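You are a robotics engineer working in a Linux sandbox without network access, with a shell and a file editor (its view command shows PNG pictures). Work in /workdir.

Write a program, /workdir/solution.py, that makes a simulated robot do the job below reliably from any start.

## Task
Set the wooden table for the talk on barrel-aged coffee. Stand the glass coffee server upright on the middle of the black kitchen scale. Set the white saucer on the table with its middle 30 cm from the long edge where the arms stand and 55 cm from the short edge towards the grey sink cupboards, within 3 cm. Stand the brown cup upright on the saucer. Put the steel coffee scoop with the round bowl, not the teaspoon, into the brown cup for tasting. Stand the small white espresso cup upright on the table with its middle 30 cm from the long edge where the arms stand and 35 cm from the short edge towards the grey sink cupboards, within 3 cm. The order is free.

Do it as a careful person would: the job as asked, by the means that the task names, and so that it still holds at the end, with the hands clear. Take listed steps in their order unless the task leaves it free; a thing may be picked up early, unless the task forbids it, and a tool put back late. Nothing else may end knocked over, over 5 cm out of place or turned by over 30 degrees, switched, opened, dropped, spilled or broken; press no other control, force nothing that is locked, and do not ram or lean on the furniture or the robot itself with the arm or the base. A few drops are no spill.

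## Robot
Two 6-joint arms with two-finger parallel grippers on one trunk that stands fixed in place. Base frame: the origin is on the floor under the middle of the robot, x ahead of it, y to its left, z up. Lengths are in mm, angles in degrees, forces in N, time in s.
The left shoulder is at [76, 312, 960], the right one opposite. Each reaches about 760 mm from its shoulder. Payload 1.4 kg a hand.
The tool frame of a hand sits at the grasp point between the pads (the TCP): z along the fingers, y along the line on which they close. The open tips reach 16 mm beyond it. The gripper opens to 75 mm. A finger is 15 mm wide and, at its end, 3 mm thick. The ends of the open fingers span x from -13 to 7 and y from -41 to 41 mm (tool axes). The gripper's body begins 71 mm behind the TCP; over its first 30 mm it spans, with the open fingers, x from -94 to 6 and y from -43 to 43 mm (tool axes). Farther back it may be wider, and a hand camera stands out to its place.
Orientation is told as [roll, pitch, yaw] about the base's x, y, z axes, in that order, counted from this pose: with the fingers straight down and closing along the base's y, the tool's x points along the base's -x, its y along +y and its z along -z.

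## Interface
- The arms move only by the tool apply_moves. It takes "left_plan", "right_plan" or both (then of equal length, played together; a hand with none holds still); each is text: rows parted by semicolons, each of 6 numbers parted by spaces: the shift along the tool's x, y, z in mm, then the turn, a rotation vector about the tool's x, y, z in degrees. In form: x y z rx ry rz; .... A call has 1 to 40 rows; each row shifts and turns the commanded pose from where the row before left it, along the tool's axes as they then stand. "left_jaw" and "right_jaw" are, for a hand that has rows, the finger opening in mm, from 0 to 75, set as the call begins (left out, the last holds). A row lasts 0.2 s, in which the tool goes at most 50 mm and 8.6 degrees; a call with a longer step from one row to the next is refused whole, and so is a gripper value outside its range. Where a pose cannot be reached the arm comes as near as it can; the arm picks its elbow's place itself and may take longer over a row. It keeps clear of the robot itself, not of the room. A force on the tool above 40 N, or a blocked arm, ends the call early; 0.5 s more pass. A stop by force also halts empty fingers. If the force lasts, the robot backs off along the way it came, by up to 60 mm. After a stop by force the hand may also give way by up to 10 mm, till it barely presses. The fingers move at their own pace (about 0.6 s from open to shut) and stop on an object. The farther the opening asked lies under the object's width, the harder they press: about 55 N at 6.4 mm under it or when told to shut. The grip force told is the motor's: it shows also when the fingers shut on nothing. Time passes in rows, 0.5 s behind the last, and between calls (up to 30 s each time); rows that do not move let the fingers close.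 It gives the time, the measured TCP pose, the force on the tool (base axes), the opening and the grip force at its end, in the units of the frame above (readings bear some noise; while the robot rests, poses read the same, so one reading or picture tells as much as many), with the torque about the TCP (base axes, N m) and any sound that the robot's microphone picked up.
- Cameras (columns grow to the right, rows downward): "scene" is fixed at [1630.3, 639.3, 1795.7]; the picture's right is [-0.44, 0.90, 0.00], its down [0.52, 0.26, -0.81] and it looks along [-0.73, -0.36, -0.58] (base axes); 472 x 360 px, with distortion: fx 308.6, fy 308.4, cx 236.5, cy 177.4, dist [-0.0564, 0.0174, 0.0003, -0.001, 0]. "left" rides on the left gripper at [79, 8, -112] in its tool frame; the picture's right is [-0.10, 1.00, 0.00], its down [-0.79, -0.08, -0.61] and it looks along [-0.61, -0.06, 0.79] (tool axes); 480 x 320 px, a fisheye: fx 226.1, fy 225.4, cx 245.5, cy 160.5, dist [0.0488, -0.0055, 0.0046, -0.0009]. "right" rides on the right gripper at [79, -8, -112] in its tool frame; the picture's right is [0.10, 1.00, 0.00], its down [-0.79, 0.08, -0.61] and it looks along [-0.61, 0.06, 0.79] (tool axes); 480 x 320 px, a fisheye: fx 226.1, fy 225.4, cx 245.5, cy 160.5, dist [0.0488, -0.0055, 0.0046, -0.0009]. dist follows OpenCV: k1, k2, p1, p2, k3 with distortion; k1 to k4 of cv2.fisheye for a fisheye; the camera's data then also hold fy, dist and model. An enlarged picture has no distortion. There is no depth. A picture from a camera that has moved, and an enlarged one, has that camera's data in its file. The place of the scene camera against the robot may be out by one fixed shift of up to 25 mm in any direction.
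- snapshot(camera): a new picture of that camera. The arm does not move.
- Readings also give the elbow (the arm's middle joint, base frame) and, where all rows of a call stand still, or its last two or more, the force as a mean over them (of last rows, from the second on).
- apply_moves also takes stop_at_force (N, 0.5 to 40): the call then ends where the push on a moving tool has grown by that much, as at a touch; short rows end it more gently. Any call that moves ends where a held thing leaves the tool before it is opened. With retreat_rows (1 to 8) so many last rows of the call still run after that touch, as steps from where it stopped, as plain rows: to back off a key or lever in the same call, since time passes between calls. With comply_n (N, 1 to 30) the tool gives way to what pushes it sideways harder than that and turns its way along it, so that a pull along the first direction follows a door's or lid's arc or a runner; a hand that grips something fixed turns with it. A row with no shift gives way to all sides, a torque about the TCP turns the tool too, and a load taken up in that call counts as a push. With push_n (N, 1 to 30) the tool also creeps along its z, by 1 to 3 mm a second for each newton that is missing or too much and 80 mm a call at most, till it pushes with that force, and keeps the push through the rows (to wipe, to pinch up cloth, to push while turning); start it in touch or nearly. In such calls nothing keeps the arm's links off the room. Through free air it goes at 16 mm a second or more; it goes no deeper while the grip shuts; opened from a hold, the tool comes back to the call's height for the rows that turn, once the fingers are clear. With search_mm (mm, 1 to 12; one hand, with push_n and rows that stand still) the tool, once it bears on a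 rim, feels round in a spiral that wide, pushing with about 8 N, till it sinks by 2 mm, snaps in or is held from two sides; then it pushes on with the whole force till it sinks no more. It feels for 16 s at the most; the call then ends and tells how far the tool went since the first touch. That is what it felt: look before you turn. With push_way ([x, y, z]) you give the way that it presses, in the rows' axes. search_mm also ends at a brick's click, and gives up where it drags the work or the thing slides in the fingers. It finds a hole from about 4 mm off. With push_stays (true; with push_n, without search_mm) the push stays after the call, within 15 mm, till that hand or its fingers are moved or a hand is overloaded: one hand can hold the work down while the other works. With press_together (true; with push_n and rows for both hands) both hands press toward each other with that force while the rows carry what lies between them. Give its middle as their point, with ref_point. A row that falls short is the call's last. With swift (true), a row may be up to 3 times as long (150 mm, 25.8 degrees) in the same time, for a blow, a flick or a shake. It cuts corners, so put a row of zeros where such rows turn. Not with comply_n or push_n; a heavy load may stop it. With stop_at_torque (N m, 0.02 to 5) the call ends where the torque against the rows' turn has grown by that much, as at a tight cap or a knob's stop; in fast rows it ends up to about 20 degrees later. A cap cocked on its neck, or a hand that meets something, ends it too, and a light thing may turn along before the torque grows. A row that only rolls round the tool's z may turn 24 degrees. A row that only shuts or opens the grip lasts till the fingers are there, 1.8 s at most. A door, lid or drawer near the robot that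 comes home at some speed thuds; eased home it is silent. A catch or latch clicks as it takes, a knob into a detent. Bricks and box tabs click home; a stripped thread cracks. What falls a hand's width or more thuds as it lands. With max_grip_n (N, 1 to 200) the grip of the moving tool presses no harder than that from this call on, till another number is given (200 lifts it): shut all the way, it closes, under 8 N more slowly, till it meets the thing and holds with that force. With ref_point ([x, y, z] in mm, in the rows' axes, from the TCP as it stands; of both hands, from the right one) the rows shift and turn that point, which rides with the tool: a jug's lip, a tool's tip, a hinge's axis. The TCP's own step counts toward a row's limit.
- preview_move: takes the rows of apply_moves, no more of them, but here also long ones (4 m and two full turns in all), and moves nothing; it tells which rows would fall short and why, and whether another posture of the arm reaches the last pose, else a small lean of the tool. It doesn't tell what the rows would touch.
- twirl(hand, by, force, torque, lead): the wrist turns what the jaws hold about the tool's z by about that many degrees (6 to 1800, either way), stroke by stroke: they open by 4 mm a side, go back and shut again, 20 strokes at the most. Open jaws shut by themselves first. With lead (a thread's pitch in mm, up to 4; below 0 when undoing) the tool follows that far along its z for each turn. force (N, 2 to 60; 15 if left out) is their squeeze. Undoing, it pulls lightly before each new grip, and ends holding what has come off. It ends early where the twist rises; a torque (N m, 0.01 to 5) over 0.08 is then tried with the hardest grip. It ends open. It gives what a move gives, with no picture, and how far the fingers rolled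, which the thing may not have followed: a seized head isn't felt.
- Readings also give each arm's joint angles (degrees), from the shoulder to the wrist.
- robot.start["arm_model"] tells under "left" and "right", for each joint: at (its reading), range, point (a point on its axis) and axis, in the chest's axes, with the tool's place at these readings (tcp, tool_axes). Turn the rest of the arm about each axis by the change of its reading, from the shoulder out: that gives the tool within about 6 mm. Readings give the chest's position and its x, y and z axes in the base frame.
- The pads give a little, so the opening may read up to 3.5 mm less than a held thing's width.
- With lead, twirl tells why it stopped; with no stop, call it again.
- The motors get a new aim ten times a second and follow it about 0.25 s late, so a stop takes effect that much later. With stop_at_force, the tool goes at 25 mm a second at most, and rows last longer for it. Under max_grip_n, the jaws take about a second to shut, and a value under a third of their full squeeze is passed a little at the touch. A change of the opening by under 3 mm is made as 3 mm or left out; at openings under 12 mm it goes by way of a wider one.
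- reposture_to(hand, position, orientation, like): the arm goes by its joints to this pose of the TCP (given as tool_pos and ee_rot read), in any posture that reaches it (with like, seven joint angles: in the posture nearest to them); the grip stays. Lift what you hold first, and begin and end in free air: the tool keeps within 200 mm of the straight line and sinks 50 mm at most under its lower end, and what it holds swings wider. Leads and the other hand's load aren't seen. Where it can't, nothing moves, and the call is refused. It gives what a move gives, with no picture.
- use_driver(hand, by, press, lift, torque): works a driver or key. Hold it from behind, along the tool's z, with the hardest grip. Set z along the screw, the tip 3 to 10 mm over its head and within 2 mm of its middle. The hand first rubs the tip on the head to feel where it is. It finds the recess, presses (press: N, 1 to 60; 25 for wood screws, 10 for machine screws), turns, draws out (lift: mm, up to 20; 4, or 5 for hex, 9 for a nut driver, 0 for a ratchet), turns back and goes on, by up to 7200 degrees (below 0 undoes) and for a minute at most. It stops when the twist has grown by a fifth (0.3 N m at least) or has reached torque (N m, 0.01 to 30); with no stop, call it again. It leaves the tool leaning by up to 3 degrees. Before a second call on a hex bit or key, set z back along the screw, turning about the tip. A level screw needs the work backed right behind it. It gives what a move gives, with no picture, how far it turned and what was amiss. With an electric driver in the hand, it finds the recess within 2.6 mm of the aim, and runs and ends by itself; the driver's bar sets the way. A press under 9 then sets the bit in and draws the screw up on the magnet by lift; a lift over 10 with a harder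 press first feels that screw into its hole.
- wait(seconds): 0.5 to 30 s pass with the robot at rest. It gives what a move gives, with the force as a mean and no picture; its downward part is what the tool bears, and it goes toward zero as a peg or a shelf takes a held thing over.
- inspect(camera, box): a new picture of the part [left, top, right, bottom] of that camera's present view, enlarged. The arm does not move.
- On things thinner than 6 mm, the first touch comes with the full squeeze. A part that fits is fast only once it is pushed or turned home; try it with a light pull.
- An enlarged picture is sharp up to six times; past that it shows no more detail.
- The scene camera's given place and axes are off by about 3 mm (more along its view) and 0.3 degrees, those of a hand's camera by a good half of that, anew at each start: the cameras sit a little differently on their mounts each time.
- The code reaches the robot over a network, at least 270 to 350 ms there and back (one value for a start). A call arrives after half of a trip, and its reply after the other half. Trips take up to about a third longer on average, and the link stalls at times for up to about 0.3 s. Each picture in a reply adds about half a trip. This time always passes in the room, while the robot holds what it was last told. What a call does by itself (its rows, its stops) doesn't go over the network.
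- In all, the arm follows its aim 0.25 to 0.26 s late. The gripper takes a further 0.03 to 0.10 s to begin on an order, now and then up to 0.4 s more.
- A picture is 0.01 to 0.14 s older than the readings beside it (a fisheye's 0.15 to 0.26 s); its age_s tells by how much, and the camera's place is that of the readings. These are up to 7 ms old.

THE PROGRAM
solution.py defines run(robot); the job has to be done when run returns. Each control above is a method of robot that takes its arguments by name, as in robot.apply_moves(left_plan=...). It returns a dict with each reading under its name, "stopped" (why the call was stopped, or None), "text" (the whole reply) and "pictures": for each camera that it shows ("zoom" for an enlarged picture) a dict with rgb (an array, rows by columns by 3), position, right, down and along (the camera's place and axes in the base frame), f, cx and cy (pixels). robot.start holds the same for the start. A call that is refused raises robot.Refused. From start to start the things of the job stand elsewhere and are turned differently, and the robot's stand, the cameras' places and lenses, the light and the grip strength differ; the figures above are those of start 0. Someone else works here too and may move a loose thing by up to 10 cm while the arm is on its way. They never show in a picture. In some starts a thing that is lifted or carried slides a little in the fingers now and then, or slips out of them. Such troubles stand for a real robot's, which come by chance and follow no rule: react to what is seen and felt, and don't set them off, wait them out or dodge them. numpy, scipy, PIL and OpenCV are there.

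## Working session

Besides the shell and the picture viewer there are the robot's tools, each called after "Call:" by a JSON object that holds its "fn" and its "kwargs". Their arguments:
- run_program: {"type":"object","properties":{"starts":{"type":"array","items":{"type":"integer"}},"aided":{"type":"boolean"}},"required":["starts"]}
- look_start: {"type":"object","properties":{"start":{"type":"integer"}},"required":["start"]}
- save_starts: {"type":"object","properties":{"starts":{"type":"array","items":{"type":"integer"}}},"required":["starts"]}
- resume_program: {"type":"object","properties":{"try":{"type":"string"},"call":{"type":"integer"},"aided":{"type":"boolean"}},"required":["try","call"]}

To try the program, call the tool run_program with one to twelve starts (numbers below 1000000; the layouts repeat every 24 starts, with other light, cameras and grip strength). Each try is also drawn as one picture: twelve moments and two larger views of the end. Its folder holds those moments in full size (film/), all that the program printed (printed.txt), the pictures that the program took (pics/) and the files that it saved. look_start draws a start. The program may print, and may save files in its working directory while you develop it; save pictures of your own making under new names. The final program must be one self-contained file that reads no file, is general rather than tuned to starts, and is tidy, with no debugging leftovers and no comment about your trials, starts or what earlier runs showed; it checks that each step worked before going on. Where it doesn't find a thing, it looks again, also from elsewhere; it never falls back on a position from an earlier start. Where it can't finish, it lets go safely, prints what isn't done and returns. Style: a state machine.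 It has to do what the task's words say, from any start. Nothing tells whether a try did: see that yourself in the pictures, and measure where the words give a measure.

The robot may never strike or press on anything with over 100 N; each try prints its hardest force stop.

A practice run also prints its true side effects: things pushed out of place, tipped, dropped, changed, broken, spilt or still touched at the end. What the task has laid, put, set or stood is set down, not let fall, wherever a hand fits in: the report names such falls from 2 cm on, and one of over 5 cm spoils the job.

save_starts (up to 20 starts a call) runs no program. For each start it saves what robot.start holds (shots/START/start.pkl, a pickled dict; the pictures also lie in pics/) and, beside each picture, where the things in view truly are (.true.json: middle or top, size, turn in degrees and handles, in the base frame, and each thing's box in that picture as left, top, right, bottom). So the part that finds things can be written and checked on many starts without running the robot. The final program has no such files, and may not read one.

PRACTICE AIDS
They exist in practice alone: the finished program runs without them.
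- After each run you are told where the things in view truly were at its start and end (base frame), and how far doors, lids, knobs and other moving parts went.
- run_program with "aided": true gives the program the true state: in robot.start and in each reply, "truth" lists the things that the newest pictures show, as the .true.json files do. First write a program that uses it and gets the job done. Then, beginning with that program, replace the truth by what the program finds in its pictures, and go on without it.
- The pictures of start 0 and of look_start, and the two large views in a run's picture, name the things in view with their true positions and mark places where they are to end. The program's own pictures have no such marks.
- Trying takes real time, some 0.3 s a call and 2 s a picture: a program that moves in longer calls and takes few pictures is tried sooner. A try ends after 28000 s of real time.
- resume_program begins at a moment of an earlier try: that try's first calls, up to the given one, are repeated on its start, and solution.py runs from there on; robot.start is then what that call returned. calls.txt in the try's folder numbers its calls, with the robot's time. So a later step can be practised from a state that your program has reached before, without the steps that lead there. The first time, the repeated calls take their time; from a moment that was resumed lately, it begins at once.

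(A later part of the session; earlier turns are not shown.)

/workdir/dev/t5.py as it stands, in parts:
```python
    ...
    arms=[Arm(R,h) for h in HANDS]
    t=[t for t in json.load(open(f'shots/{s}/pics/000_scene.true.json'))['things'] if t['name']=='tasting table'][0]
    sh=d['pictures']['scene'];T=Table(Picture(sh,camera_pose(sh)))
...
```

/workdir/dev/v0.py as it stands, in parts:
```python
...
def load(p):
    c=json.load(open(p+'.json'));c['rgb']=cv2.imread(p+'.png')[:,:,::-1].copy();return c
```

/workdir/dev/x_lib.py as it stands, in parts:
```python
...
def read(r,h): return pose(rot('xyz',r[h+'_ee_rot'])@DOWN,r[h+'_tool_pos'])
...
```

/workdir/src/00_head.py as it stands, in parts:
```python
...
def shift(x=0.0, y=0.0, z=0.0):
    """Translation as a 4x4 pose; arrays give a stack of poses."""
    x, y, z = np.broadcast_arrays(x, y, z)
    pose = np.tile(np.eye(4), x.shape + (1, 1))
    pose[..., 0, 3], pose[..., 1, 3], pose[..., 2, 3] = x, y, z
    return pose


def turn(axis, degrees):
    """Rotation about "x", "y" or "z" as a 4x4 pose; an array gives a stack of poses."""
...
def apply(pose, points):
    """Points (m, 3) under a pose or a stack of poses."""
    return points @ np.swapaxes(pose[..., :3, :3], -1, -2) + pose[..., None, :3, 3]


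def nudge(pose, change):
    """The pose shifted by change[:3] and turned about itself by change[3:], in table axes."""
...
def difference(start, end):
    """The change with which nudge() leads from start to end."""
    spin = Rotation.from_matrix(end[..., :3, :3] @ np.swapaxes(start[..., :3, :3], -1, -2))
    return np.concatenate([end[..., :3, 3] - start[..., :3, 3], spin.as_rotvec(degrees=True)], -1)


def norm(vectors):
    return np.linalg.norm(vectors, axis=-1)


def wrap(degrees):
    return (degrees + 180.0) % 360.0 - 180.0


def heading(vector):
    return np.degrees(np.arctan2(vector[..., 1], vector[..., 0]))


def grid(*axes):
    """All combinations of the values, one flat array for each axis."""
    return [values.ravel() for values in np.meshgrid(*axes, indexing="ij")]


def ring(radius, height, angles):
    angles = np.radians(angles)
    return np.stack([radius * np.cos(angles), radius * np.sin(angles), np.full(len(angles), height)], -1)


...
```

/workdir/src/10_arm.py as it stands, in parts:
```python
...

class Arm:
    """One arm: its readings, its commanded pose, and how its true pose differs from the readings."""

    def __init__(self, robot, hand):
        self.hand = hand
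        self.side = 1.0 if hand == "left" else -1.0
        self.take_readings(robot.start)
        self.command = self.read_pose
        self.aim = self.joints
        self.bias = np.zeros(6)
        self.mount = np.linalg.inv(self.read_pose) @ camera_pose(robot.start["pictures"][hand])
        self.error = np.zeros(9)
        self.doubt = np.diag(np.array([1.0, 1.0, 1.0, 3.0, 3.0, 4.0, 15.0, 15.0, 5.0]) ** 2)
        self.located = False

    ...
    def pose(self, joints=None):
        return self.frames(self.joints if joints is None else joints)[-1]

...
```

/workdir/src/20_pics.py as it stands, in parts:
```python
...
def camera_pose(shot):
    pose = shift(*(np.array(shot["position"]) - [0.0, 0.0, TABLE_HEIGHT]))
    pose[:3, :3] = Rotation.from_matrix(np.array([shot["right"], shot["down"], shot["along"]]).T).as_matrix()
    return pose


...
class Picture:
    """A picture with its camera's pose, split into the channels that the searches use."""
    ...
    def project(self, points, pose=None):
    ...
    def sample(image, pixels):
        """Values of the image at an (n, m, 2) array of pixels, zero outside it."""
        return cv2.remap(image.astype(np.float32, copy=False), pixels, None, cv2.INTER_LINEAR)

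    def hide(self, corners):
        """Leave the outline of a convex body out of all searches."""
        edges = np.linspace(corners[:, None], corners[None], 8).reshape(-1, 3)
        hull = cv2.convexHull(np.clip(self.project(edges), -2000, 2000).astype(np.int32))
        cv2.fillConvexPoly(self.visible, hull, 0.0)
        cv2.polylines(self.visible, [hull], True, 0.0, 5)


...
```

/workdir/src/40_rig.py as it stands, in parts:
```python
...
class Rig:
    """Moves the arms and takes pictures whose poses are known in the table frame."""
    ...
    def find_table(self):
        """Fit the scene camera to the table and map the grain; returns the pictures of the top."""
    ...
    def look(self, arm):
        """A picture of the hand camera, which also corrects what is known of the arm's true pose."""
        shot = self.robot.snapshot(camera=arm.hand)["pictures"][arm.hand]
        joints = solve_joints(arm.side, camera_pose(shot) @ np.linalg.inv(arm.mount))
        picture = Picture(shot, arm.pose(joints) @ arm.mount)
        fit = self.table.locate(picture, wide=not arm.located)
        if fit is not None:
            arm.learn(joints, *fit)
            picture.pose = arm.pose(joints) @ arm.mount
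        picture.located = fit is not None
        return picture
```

View /workdir/dev/m.png

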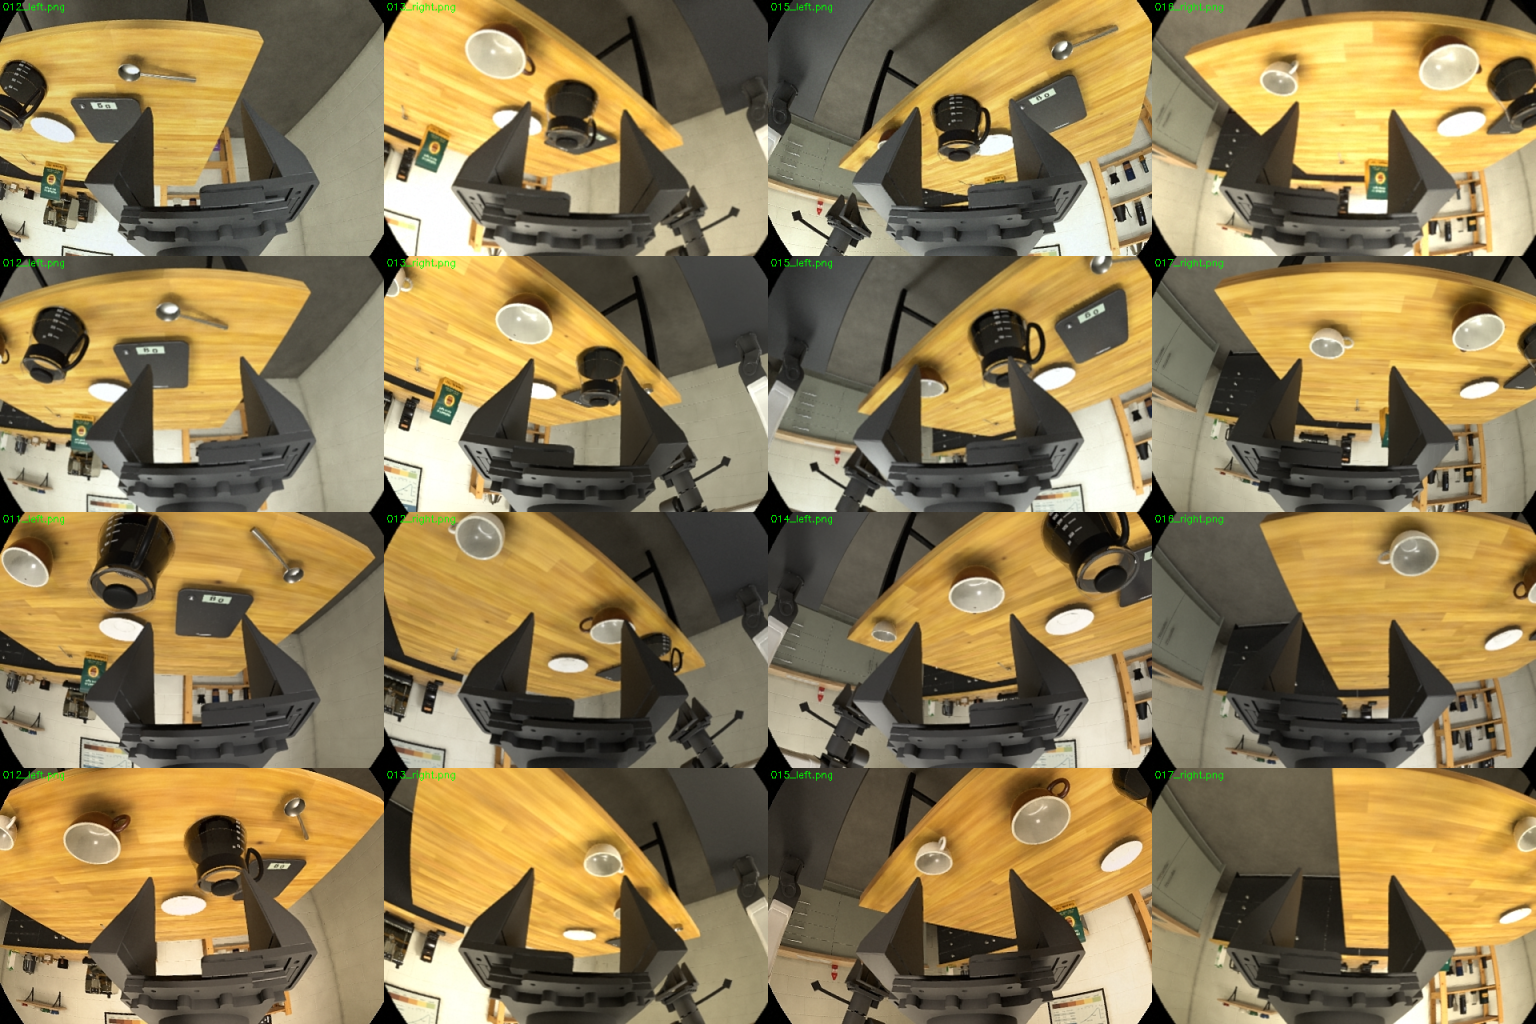

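```bash
cd /workdir; cat > src/30_things.py <<'E'
# ---------------------------------------------------------------- the things and how they look

AROUND = np.arange(0.0, 360.0, 15.0)
NEAR_SIDE = np.arange(-90.0, 91.0, 15.0)
FAR_SIDE = NEAR_SIDE + 180.0


@dataclass
class Contrast:
    """Pairs of points; at the first of a pair the channel is higher, by about the given size."""
    channel: str
    size: float
    high: np.ndarray
    low: np.ndarray
    weight: float = 1.0


def rim(channel, size, radius, height, angles=AROUND, gaps=(1.3, 3.5), weight=1.0):
    """A round edge with the higher values inside it (outside, for negative gaps)."""
    high, low = (np.vstack([ring(radius + sign * gap, height, angles) for gap in gaps]) for sign in (-1, 1))
    return Contrast(channel, size, high, low, weight)


def curve(corners, count):
    """Evenly spread points on a line through (x, z) corners in a thing's plane of symmetry."""
    corners = np.array(corners, float)
    length = np.r_[0.0, np.cumsum(norm(np.diff(corners, axis=0)))]
    x, z = (np.interp(np.linspace(0, length[-1], count), length, values) for values in corners.T)
    return np.stack([x, 0 * x, z], -1)


def oblong(half_x, half_y, height, gap):
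    """Points along the straight sides of a rectangle that is grown by gap."""
    t = np.linspace(-0.8, 0.8, 7)
    sides = [np.stack([x + 0 * t, y + 0 * t, height + 0 * t], -1) for sign in (-1, 1)
             for x, y in ((sign * (half_x + gap), t * half_y), (t * half_x, sign * (half_y + gap)))]
    return np.vstack(sides)


@dataclass(eq=False)
class Thing:
    """A thing's shape in its own frame (origin under its axis, handle along x) and where it is.

    body: contrasts that look alike from all sides, given with x towards the camera.
    faces: contrasts that turn with the thing.
    handle: middle line of the handle, with its channel, contrast and the width of its flanks.
    discs: (radius, height) of slices through the body.
    blocks: upright boxes (x, half length, half width, corner radius, top) that enclose it.
    """
    name: str
    body: list
    discs: list
    blocks: list
    faces: list = field(default_factory=list)
    handle: tuple = None
    pose: np.ndarray = None

    @property
    def place(self):
        return self.pose[:2, 3]


def make_things():
    saucer = Thing(
        "saucer",
        body=[rim("white", 0.6, 74.7, 19.0, weight=3.0),
              Contrast("white", 0.6, ring(58.0, 14.0, AROUND), ring(100.0, 0.0, AROUND))],
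        discs=[(32.0, 1.0), (54.0, 10.0), (75.0, 19.0)],
        blocks=[(0.0, 0.0, 0.0, 75.0, 20.0)])
    cup = Thing(
        "brown cup",
        body=[rim("white", 0.6, 49.5, 58.5, weight=3.0),
              rim("light", 0.15, 45.0, 58.5, gaps=(-2.2,)),
              Contrast("dark", 0.6, ring(46.5, 42.0, NEAR_SIDE / 2), ring(44.0, 50.0, 180.0 + NEAR_SIDE / 2))],
        discs=[(24.0, 1.0), (36.0, 14.0), (45.0, 32.0), (48.0, 45.0), (49.5, 59.0)],
        blocks=[(0.0, 0.0, 0.0, 50.0, 59.0), (58.0, 12.0, 0.0, 6.0, 52.0)],
        handle=(curve([(53, 48), (63, 48), (71, 40), (71, 30), (64, 21), (50, 18)], 12), "dark", 0.4, 7.5))
    espresso = Thing(
        "espresso cup",
        body=[rim("white", 0.5, 36.5, 43.5, weight=3.0),
              rim("light", 0.15, 32.2, 43.5, gaps=(-2.2,)),
              Contrast("plain", 0.4, ring(24.0, 43.5, AROUND), ring(70.0, 10.0, AROUND))],
        discs=[(20.0, 1.0), (28.0, 10.0), (34.0, 24.0), (36.5, 44.0)],
        blocks=[(0.0, 0.0, 0.0, 37.0, 44.0), (44.0, 8.0, 0.0, 5.0, 39.0)],
        handle=(curve([(40, 36), (48, 35), (53, 29), (53, 21), (48, 14), (38, 11)], 12), "white", 0.25, 6.0))
    server = Thing(
        "server",
        body=[rim("dark", 0.6, 59.0, 13.0, NEAR_SIDE, weight=1.5),
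              rim("dark", 0.6, 51.0, 42.0, [-110.0, -100.0, 100.0, 110.0], gaps=(3.0, 6.0), weight=0.5),
              rim("dark", 0.6, 43.0, 108.0, FAR_SIDE),
              rim("dark", 0.5, 42.0, 112.0, NEAR_SIDE * 0.8, gaps=(-2.5, -5.0), weight=0.7),
              rim("dark", 0.5, 21.5, 125.0),
              Contrast("dark", 1.0, ring(43.0, 98.0, NEAR_SIDE), ring(90.0, 0.0, NEAR_SIDE))],
        discs=[(52.0, 2.0), (62.0, 15.0), (54.0, 42.0), (47.0, 65.0), (43.0, 88.0), (44.0, 117.0)],
        blocks=[(0.0, 0.0, 0.0, 62.0, 45.0), (0.0, 0.0, 0.0, 54.0, 85.0), (-4.0, 3.0, 0.0, 44.0, 120.0),
                (0.0, 0.0, 0.0, 22.0, 129.0), (64.0, 15.0, 0.0, 6.0, 114.0)],
        handle=(curve([(52, 111), (58, 109), (66, 102), (74, 89), (79, 74), (79.5, 60), (76, 48), (69, 40)], 16),
                "dark", 0.5, 9.0))
    scoop = Thing(
        "scoop",
        body=[rim("plain", 0.4, 19.7, 24.0, weight=2.0),
              Contrast("plain", 0.4, ring(10.0, 24.0, AROUND), ring(42.0, 8.0, AROUND))],
        discs=[(18.0, 1.0), (20.0, 12.0), (20.0, 24.0)],
        blocks=[(0.0, 0.0, 0.0, 21.0, 25.0), (48.0, 26.0, 0.0, 5.0, 25.0), (98.0, 24.0, 0.0, 6.0, 19.0)],
        handle=(curve([(26, 23), (124, 8)], 16), "plain", 0.3, 8.0))
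    display = np.array([[-88.0, y, 18.0] for y in (-26.0, -22.0, 22.0, 26.0)])
    scale = Thing(
        "scale",
        body=[Contrast("plain", 0.5, ring(78.0, 18.0, AROUND), ring(150.0, 0.0, AROUND))],
        faces=[Contrast("plain", 0.5, *[np.vstack([oblong(110.0, 85.0, 14.0, sign * gap) for gap in (3.0, 8.0)])
                                        for sign in (-1, 1)], weight=3.0),
               Contrast("light", 0.6, display, display + [26.0, 0.0, 0.0], weight=0.5)],
        discs=[(85.0, 18.0)],
        blocks=[(0.0, 95.0, 70.0, 15.0, 19.0), (-86.0, 0.0, 55.0, 10.0, 23.0)])
    return saucer, cup, espresso, server, scale, scoop


def channel_at(picture, channel, points):
    """Values of a channel at (n, m, 3) points, and whether the picture shows them."""
    pixels = picture.project(points)
    return picture.sample(picture.channels[channel], pixels), picture.sample(picture.visible, pixels) > 0.99


def contrast_votes(contrasts, poses, picture):
    """For each pose, the weighted sum of the contrasts' agreement and the share of them in view."""
    agreement, seen = np.zeros(len(poses)), np.zeros(len(poses))
    total = sum(contrast.weight for contrast in contrasts)
    for contrast in contrasts:
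        high, high_seen = channel_at(picture, contrast.channel, apply(poses, contrast.high))
        low, low_seen = channel_at(picture, contrast.channel, apply(poses, contrast.low))
        both = high_seen & low_seen
        agreement += (np.tanh((high - low) / contrast.size) * both).mean(1) * contrast.weight / total
        seen += both.mean(1) * contrast.weight / total
    return agreement, seen


def body_votes(thing, poses, picture):
    eye = apply(np.linalg.inv(poses), picture.pose[None, :3, 3])[:, 0]
    return contrast_votes(thing.body, poses @ turn("z", heading(eye)), picture)


def turn_votes(thing, poses, picture):
    """Like body_votes, for the parts that tell how the thing is turned."""
    if thing.handle is None:
        return contrast_votes(thing.faces, poses, picture)
    line, channel, size, flank = thing.handle
    eye = apply(np.linalg.inv(poses), picture.pose[None, :3, 3])
    ray = line - eye
    across = np.cross(np.gradient(line, axis=0), ray)
    across *= flank / (norm(across)[..., None] + 1e-6)
    middle, seen = channel_at(picture, channel, apply(poses, line))
    for radius, height in thing.discs:
        seen &= norm(eye[..., :2] + ray[..., :2] * (height - eye[..., 2:]) / ray[..., 2:]) > radius + 2.0
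    sides = [channel_at(picture, channel, apply(poses, line + sign * across))[0] for sign in (-1, 1)]
    step = (middle - np.maximum(*sides) + middle - np.mean(sides, 0)) / 2
    return (np.tanh(step / size) * seen).mean(1), seen.mean(1)


def tally(votes, thing, poses, pictures):
    """Agreement and share in view, summed over pictures; sharper pictures count for more."""
    agreement = seen = 0.0
    for picture in pictures:
        sharpness = np.minimum(1.0, 1.3 * picture.shot["f"] / norm(poses[:, :3, 3] - picture.pose[:3, 3])) ** 2
        more_agreement, more_seen = votes(thing, poses, picture)
        agreement, seen = agreement + sharpness * more_agreement, seen + sharpness * more_seen
    return agreement, seen


def likeness(thing, poses, pictures, turned=True):
    """How well the pictures show the thing at each pose: about 0 for not at all, up to 1."""
    agreement, seen = tally(body_votes, thing, poses, pictures)
    score = agreement / np.maximum(seen, 0.5)
    if turned and (thing.handle or thing.faces):
        agreement, seen = tally(turn_votes, thing, poses, pictures)
        score = score + 0.5 * (agreement - 0.3 * seen) / max(np.max(seen), 0.5)
    return score


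def polish(thing, pose, pictures, steps, spread=np.inf):
    """Climb to the best pose nearby, moving along the axes that have a step."""
    moves = np.array(list(itertools.product(*[(0.0, -step, step) if step else (0.0,) for step in steps])))
    change = np.zeros(6)
    for size in (1.0, 1.0, 1.0, 0.5, 0.5, 0.25, 0.25, 0.12):
        changes = change + size * moves
        scores = likeness(thing, nudge(pose, changes), pictures)
        best = np.argmax(scores - 0.01 * ((changes / spread) ** 2).sum(1))
        change = changes[best]
    return nudge(pose, change), scores[best]


def search(thing, pictures, places, height):
    """The best upright pose of the thing at one of the places, and its likeness."""
    poses = shift(places[:, 0], places[:, 1], height)
    scores = likeness(thing, poses, pictures, turned=False)
    poses = poses[np.argsort(-scores)[:150 if thing.faces else 40]]
    steps = (2.5, 2.5, 0.0, 0.0, 0.0, 0.0)
    if thing.handle or thing.faces:
        poses = (poses[:, None] @ turn("z", np.arange(0.0, 360.0, 4.0))).reshape(-1, 4, 4)
        poses = poses[np.argsort(-likeness(thing, poses, pictures))]
        steps = (2.5, 2.5, 0.0, 0.0, 0.0, 2.5)
    return polish(thing, poses[0], pictures, steps)


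E
python3 - <<'E'
s=open('/workdir/src/40_rig.py').read()
s=s.replace('''        picture.located = fit is not None
''','''        picture.located = fit is not None
        for corners in gripper_parts(arm.gap):
            picture.hide(apply(arm.pose(joints), corners))
''')
open('/workdir/src/40_rig.py','w').write(s)
s=open('/workdir/src/10_arm.py').read()
s=s.replace('''class Arm:''','''def gripper_parts(gap):
    """Corners of the two fingers and of the gripper's body, in the tool frame."""
    finger = np.array([(x, gap / 2 + y, z) for xs, thickness, z in (((-8.0, 7.0), 3.5, 17.0), ((-90.0, 7.0), 24.0, -58.0),
                                                                    ((-90.0, 7.0), 24.0, -71.0))
                       for x in xs for y in (0.0, thickness)])
    body = np.stack(grid([-94.0, 6.0], [-50.0, 50.0], [-62.0, -125.0]), -1)
    return finger, finger * [1, -1, 1], body


class Arm:''')
open('/workdir/src/10_arm.py','w').write(s)
E
cat > dev/build.sh <<'E'
cd /workdir; cat src/*.py > ${1:-dev/sol.py}
E
cat > dev/util.py <<'E'
import sys;sys.path.insert(0,'/workdir/dev')
from sol import *
import pickle,json,glob,time
np.set_printoptions(precision=1,suppress=True,linewidth=170)
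def truth(s):
    th={}
    for c in ['scene','left','right']:
        for t in json.load(open(f'/workdir/shots/{s%24}/pics/000_{c}.true.json'))['things']: th.setdefault(t['name'],t)
    o={}
    def P(n,off,dy):
        t=th[n];c=t.get('centre',t.get('top'));return shift(c[0],c[1])@turn('z',t['yaw']+dy)@shift(off)
    o['saucer']=P('saucer',0,0);o['brown cup']=P('coffee cup',-13,180);o['espresso cup']=P('espresso cup',-10,180)
    o['server']=P('coffee server',-11.2,180);o['scoop']=P('coffee scoop',-53.5,0);o['scale']=P('kitchen scale pan',-18,90)
    return o,np.array(th['tasting table']['top'][:2])-[500,600]
class Fake:
    def __init__(s,d): s.d=d;s.start=d['start'];s.tiles=list(d['tiles']);s.hands=list(d['hands'])
    def snapshot(s,camera): return {'pictures':{camera:s.d['over'] if camera=='scene' else s.hands.pop(0)[1]}}
def replay(f):
    d=pickle.load(open(f,'rb'));rig=Rig(Fake(d))
    def scan(): return [Picture(t,rig.table.camera) for t in d['tiles']]
    rig.scan=scan;tiles=rig.find_table();hands=[rig.look(rig.arms[k%2]) for k in range(4)]
    return rig,tiles,hands
def draw(p,things,gamma=.8):
    im=(255*(p.shot['rgb']/255.)**gamma).astype(np.uint8).copy()
    for t,T in things:
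        pts=[ring(r,z,AROUND) for r,z in t.discs[-1:]]+([t.handle[0]] if t.handle else [])+([oblong(110,85,18,0)] if t.faces else [])
        for u,v in p.project(apply(T,np.vstack(pts))):
            if abs(u)<2000 and abs(v)<2000: cv2.circle(im,(int(round(u)),int(round(v))),1,(0,255,0),-1)
    c,_=cv2.findContours((p.visible<.5).astype(np.uint8),cv2.RETR_LIST,cv2.CHAIN_APPROX_NONE);cv2.drawContours(im,c,-1,(255,0,255),1)
    return im
def sheet(ims,n,f='/workdir/dev/m.png',k=1.):
    h=max(i.shape[0] for i in ims);w=max(i.shape[1] for i in ims);M=np.zeros(((len(ims)+n-1)//n*h,n*w,3),np.uint8)
    for j,i in enumerate(ims): M[j//n*h:j//n*h+i.shape[0],j%n*w:j%n*w+i.shape[1]]=i
    cv2.imwrite(f,cv2.resize(M,None,fx=k,fy=k,interpolation=cv2.INTER_AREA)[:,:,::-1])
E
cat > dev/t6.py <<'E'
from util import *
for f in sorted(glob.glob('runs/*/survey.pkl')):
    s=int(f.split('start')[1].split('/')[0]);rig,tiles,hands=replay(f);tr,corner=truth(s)
    off=rig.table.corner-corner;print('start',s,'dz',difference(camera_pose(rig.overview.shot),rig.table.camera)[2:],[p.located for p in hands])
    x,y=grid(np.arange(15,620,6.),np.arange(15,1190,6.));places=np.stack([x,y],-1)+rig.table.corner
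    found=[]
    for t in make_things():
        line='  %-13s'%t.name
        for pics in (tiles,hands,tiles+hands):
            t0=time.time();T=tr[t.name]
            pl=places[norm(places-T[:2,3])<130] if len(sys.argv)<2 else places
            P,sc=search(t,pics,pl,0.)
            line+=' | %s %4.0f s=%.2f t=%.1f'%(P[:2,3]-off-T[:2,3],wrap(heading(P[:,0])-heading(T[:,0])),sc,time.time()-t0)
        print(line);found.append((t,P))
    if s==15: sheet([draw(p,found) for p in hands+tiles[:5]],3)
E
sh dev/build.sh; python3 dev/t6.py
```

```text
start 0 dz [-13.4  -0.2  -0.1   0.1] [True, True, True, True]
  saucer        | [-0.6  0.3]  152 s=0.91 t=0.1 | [ 2.2 -1.6]  152 s=0.19 t=0.0 | [-0.6  0.3]  152 s=0.83 t=0.1
  brown cup     | [4.  1.3]   -1 s=1.24 t=0.4 | [0.8 2.2]    1 s=0.96 t=0.3 | [3.3 1.9]   -1 s=1.08 t=0.7
  espresso cup  | [3.5 2.7]   16 s=0.77 t=0.4 | [1.9 0.5]    4 s=0.72 t=0.3 | [2.6 2.1]    3 s=0.87 t=0.7
  server        | [ 8.2 -0.6]   -4 s=1.02 t=0.7 | [ 3.4 -0.6]  121 s=0.63 t=0.4 | [ 7.9 -0.6]   -3 s=0.98 t=1.2
  scale         | [-0.9 -1. ]    0 s=1.20 t=0.9 | [-0.3  8.9]    2 s=0.41 t=0.5 | [-0.9 -1. ]    0 s=1.18 t=1.3
  scoop         | [ 7.5 -4.2]   -2 s=0.83 t=0.4 | [-0.3 -8. ]   -1 s=0.97 t=0.2 | [ 6.6 -3.9]   -2 s=0.80 t=0.6
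start 1 dz [-13.7  -0.2  -0.    0.4] [True, True, True, True]
  saucer        | [-0.4  1.4]   43 s=0.90 t=0.1 | [-1.4  1.1]   43 s=0.46 t=0.0 | [-0.4  1.4]   43 s=0.77 t=0.1
  brown cup     | [ 2.5 -0.1]    1 s=1.13 t=0.4 | [0.6 5.9]   -1 s=0.70 t=0.2 | [2.2 0.8]    2 s=0.87 t=0.6
  espresso cup  | [1.6 1.2]    4 s=0.93 t=0.4 | [-0.3  2.2] -124 s=0.60 t=0.3 | [1.3 1.5]    3 s=0.76 t=0.6
  server        | [ 5.4 -3.2]    1 s=0.93 t=0.6 | [1.3 5.9]    1 s=0.79 t=0.4 | [-2.4  4.4]   -2 s=0.77 t=1.0
  scale         | [-0.4 -0.2]    0 s=1.08 t=0.7 | [ 1.9 -0.9]   -0 s=0.95 t=0.5 | [-0.1 -0.2]    0 s=1.02 t=1.1
  scoop         | [ 4.2 -3.2]   -0 s=1.00 t=0.3 | [-1.5  0.6]   -1 s=1.13 t=0.2 | [ 0.3 -1.3]   -1 s=0.99 t=0.5
start 10 dz [ 4.5  0.6  0.3 -0.3] [True, True, True, True]
  saucer        | [ 3.2 -4.9]   93 s=0.90 t=0.1 | [ 1.1 -2.7]   93 s=0.45 t=0.1 | [ 3.  -4.9]   93 s=0.80 t=0.1
  brown cup     | [-0.1 -3.4]    2 s=1.15 t=0.4 | [-1.4 -6.2]   -2 s=0.90 t=0.2 | [-1.  -4.6]    1 s=0.93 t=0.6
  espresso cup  | [-0.6  0.5]  167 s=0.79 t=0.4 | [-1.9 -0.7]   -5 s=0.89 t=0.3 | [-0.7 -0.7]   -0 s=0.88 t=0.6
  server        | [ 1.2 -5.7]   42 s=0.68 t=0.6 | [-1.9 -3.2]   -1 s=0.87 t=0.4 | [-0.1 -3.5]    0 s=0.92 t=0.9
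  scale         | [ 3.3 -4.6]    0 s=1.27 t=0.7 | [ 2.4 -6.5]   -0 s=1.03 t=0.5 | [ 3.  -5.6]    0 s=1.16 t=1.2
  scoop         | [ 1.  -0.9]    1 s=1.12 t=0.3 | [-0.2 -3.8]   -1 s=1.11 t=0.2 | [ 0.4 -1.9]   -1 s=1.10 t=0.6
start 13 dz [-14.4   0.1   0.1  -0.1] [True, True, True, True]
  saucer        | [-0.4 -1. ] -179 s=0.95 t=0.1 | [ 1.8 -0.1] -179 s=0.40 t=0.1 | [-0.1 -1. ] -179 s=0.75 t=0.1
  brown cup     | [-0.1  0.1]    0 s=1.20 t=0.3 | [-1.6 -1.9]    1 s=0.86 t=0.3 | [-0.7 -0.9]    1 s=0.99 t=0.6
  espresso cup  | [-2.   2.7]   -4 s=1.14 t=0.3 | [-5.8  1.7]  -14 s=0.53 t=0.3 | [-2.9  1.7]   -6 s=0.78 t=0.6
  server        | [0.6 0.1]    4 s=1.02 t=0.4 | [ 1.2 -3.4]  -18 s=0.62 t=0.4 | [ 1.2 -0.3]    4 s=0.97 t=0.9
  scale         | [-0.5 -1.1]    0 s=1.12 t=0.5 | [-0.8  1.4]    3 s=0.41 t=0.5 | [-1.1 -0.8]    0 s=1.00 t=1.0
  scoop         | [-0.7  1. ]    1 s=1.08 t=0.2 | [-4.2 -3.7]   -1 s=1.03 t=0.2 | [-0.5  1. ]    2 s=1.05 t=0.5
start 15 dz [-28.4  -0.5  -0.3   0.2] [True, True, True, True]
  saucer        | [-3.2  3.6]    0 s=0.94 t=0.1 | [-2.6  2.7]    0 s=0.56 t=0.0 | [-3.2  3.9]    0 s=0.82 t=0.1
  brown cup     | [-0.2  5.2]    1 s=1.19 t=0.3 | [-0.8  3.3]    0 s=1.07 t=0.3 | [-0.5  4.3]   -0 s=1.10 t=0.6
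  espresso cup  | [0.3 6. ]  -64 s=0.70 t=0.3 | [0.3 4.7]   -0 s=0.96 t=0.2 | [0.3 5.1]   -0 s=0.93 t=0.5
  server        | [1.5 6.2]    1 s=0.94 t=0.5 | [-1.9  3.4]   -6 s=0.89 t=0.4 | [0.6 4.4]   -1 s=0.89 t=0.9
  scale         | [-2.9  2. ]    0 s=1.26 t=0.6 | [-1.3  1.4]    0 s=1.04 t=0.5 | [-2.6  2. ]    0 s=1.22 t=1.1
  scoop         | [0.3 2.2]    0 s=1.19 t=0.3 | [ 0.6 -1.6]   -1 s=0.95 t=0.2 | [0.3 1.8]   -0 s=1.12 t=0.5
start 17 dz [-20.9  -0.2  -0.4  -0.1] [True, True, True, True]
  saucer        | [-1.5 -0.6]  -37 s=0.92 t=0.1 | [-1.5  1. ]  -37 s=0.52 t=0.0 | [-1.5 -0.6]  -37 s=0.86 t=0.1
  brown cup     | [4.4 0.3]   -3 s=1.17 t=0.4 | [3.5 1.3]   -2 s=1.03 t=0.3 | [3.8 0.6]   -3 s=1.11 t=0.7
  espresso cup  | [5.4 2.7]    5 s=1.12 t=0.4 | [4.2 0.5]   -0 s=0.72 t=0.3 | [4.8 1.8]    2 s=0.88 t=0.6
  server        | [ 7.4 -0.9]    5 s=1.00 t=0.6 | [-0.2  0.1]   -2 s=0.89 t=0.4 | [ 7.4 -0.2]    6 s=0.97 t=1.0
  scale         | [-2.5 -1.7]    0 s=1.16 t=0.7 | [ -61.  -106.2]   -2 s=0.34 t=0.5 | [-2.5 -1.7]    0 s=1.15 t=1.2
  scoop         | [11.7 -1. ]    3 s=0.68 t=0.3 | [ 3.2 -3.2]    0 s=1.02 t=0.2 | [10.1 -0.7]    3 s=0.69 t=0.5
start 2 dz [-19.6  -0.1   0.1  -0.2] [True, True, True, True]
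  saucer        | [-0.6  0.9]  156 s=0.91 t=0.1 | [-1.2  3.2]  156 s=0.50 t=0.1 | [-0.6  0.9]  156 s=0.81 t=0.1
  brown cup     | [ 1.6 -0.3]    2 s=1.16 t=0.3 | [1.3 3.2]   -2 s=1.04 t=0.2 | [1.9 1. ]    1 s=1.01 t=0.6
  espresso cup  | [0.7 0.5]    6 s=0.88 t=0.3 | [-1.1  1.5]   -2 s=0.61 t=0.3 | [0.4 1.5]    0 s=0.70 t=0.7
  server        | [ 3. -5.]   -2 s=0.99 t=0.5 | [1.1 3.2]   -7 s=0.61 t=0.4 | [-1.7  2.6]    2 s=0.86 t=0.9
  scale         | [ 0.  -2.4]    1 s=1.19 t=0.6 | [-6.2  3.2]    2 s=0.60 t=0.4 | [ 0.1 -2.4]    1 s=1.14 t=1.0
  scoop         | [ 1.  -5.8]    0 s=1.01 t=0.3 | [-1.2 -5.5]   -1 s=0.91 t=0.2 | [ 0.7 -5.5]    0 s=1.00 t=0.5
start 7 dz [-7.   0.  -0.2  0. ] [True, True, True, True]
  saucer        | [0.8 3.2]   78 s=0.83 t=0.1 | [-3.4  3.5]   78 s=0.25 t=0.0 | [0.8 3.2]   78 s=0.74 t=0.1
  brown cup     | [-0.2  2.6]    1 s=1.21 t=0.5 | [-2.7  4.5]  157 s=0.49 t=0.2 | [-0.5  2.9]    1 s=1.02 t=0.7
  espresso cup  | [0.4 3.7]   -4 s=1.12 t=0.5 | [-0.9  2.8]  -76 s=0.19 t=0.3 | [0.4 3.7]   -4 s=1.09 t=0.7
  server        | [-2.1 -0.1]   -4 s=0.94 t=0.7 | [-1.5  2.7]   -0 s=0.70 t=0.4 | [-2.1  0.2]   -3 s=0.90 t=1.1
  scale         | [-0.2  0.2]   -0 s=1.17 t=0.9 | [4.5 0.5]    1 s=0.91 t=0.5 | [-0.2  0.2]   -0 s=1.13 t=1.4
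  scoop         | [0.4 0.8]   -0 s=1.08 t=0.4 | [0.1 4.9]   -1 s=0.98 t=0.2 | [0.4 0.8]    0 s=1.04 t=0.6
```

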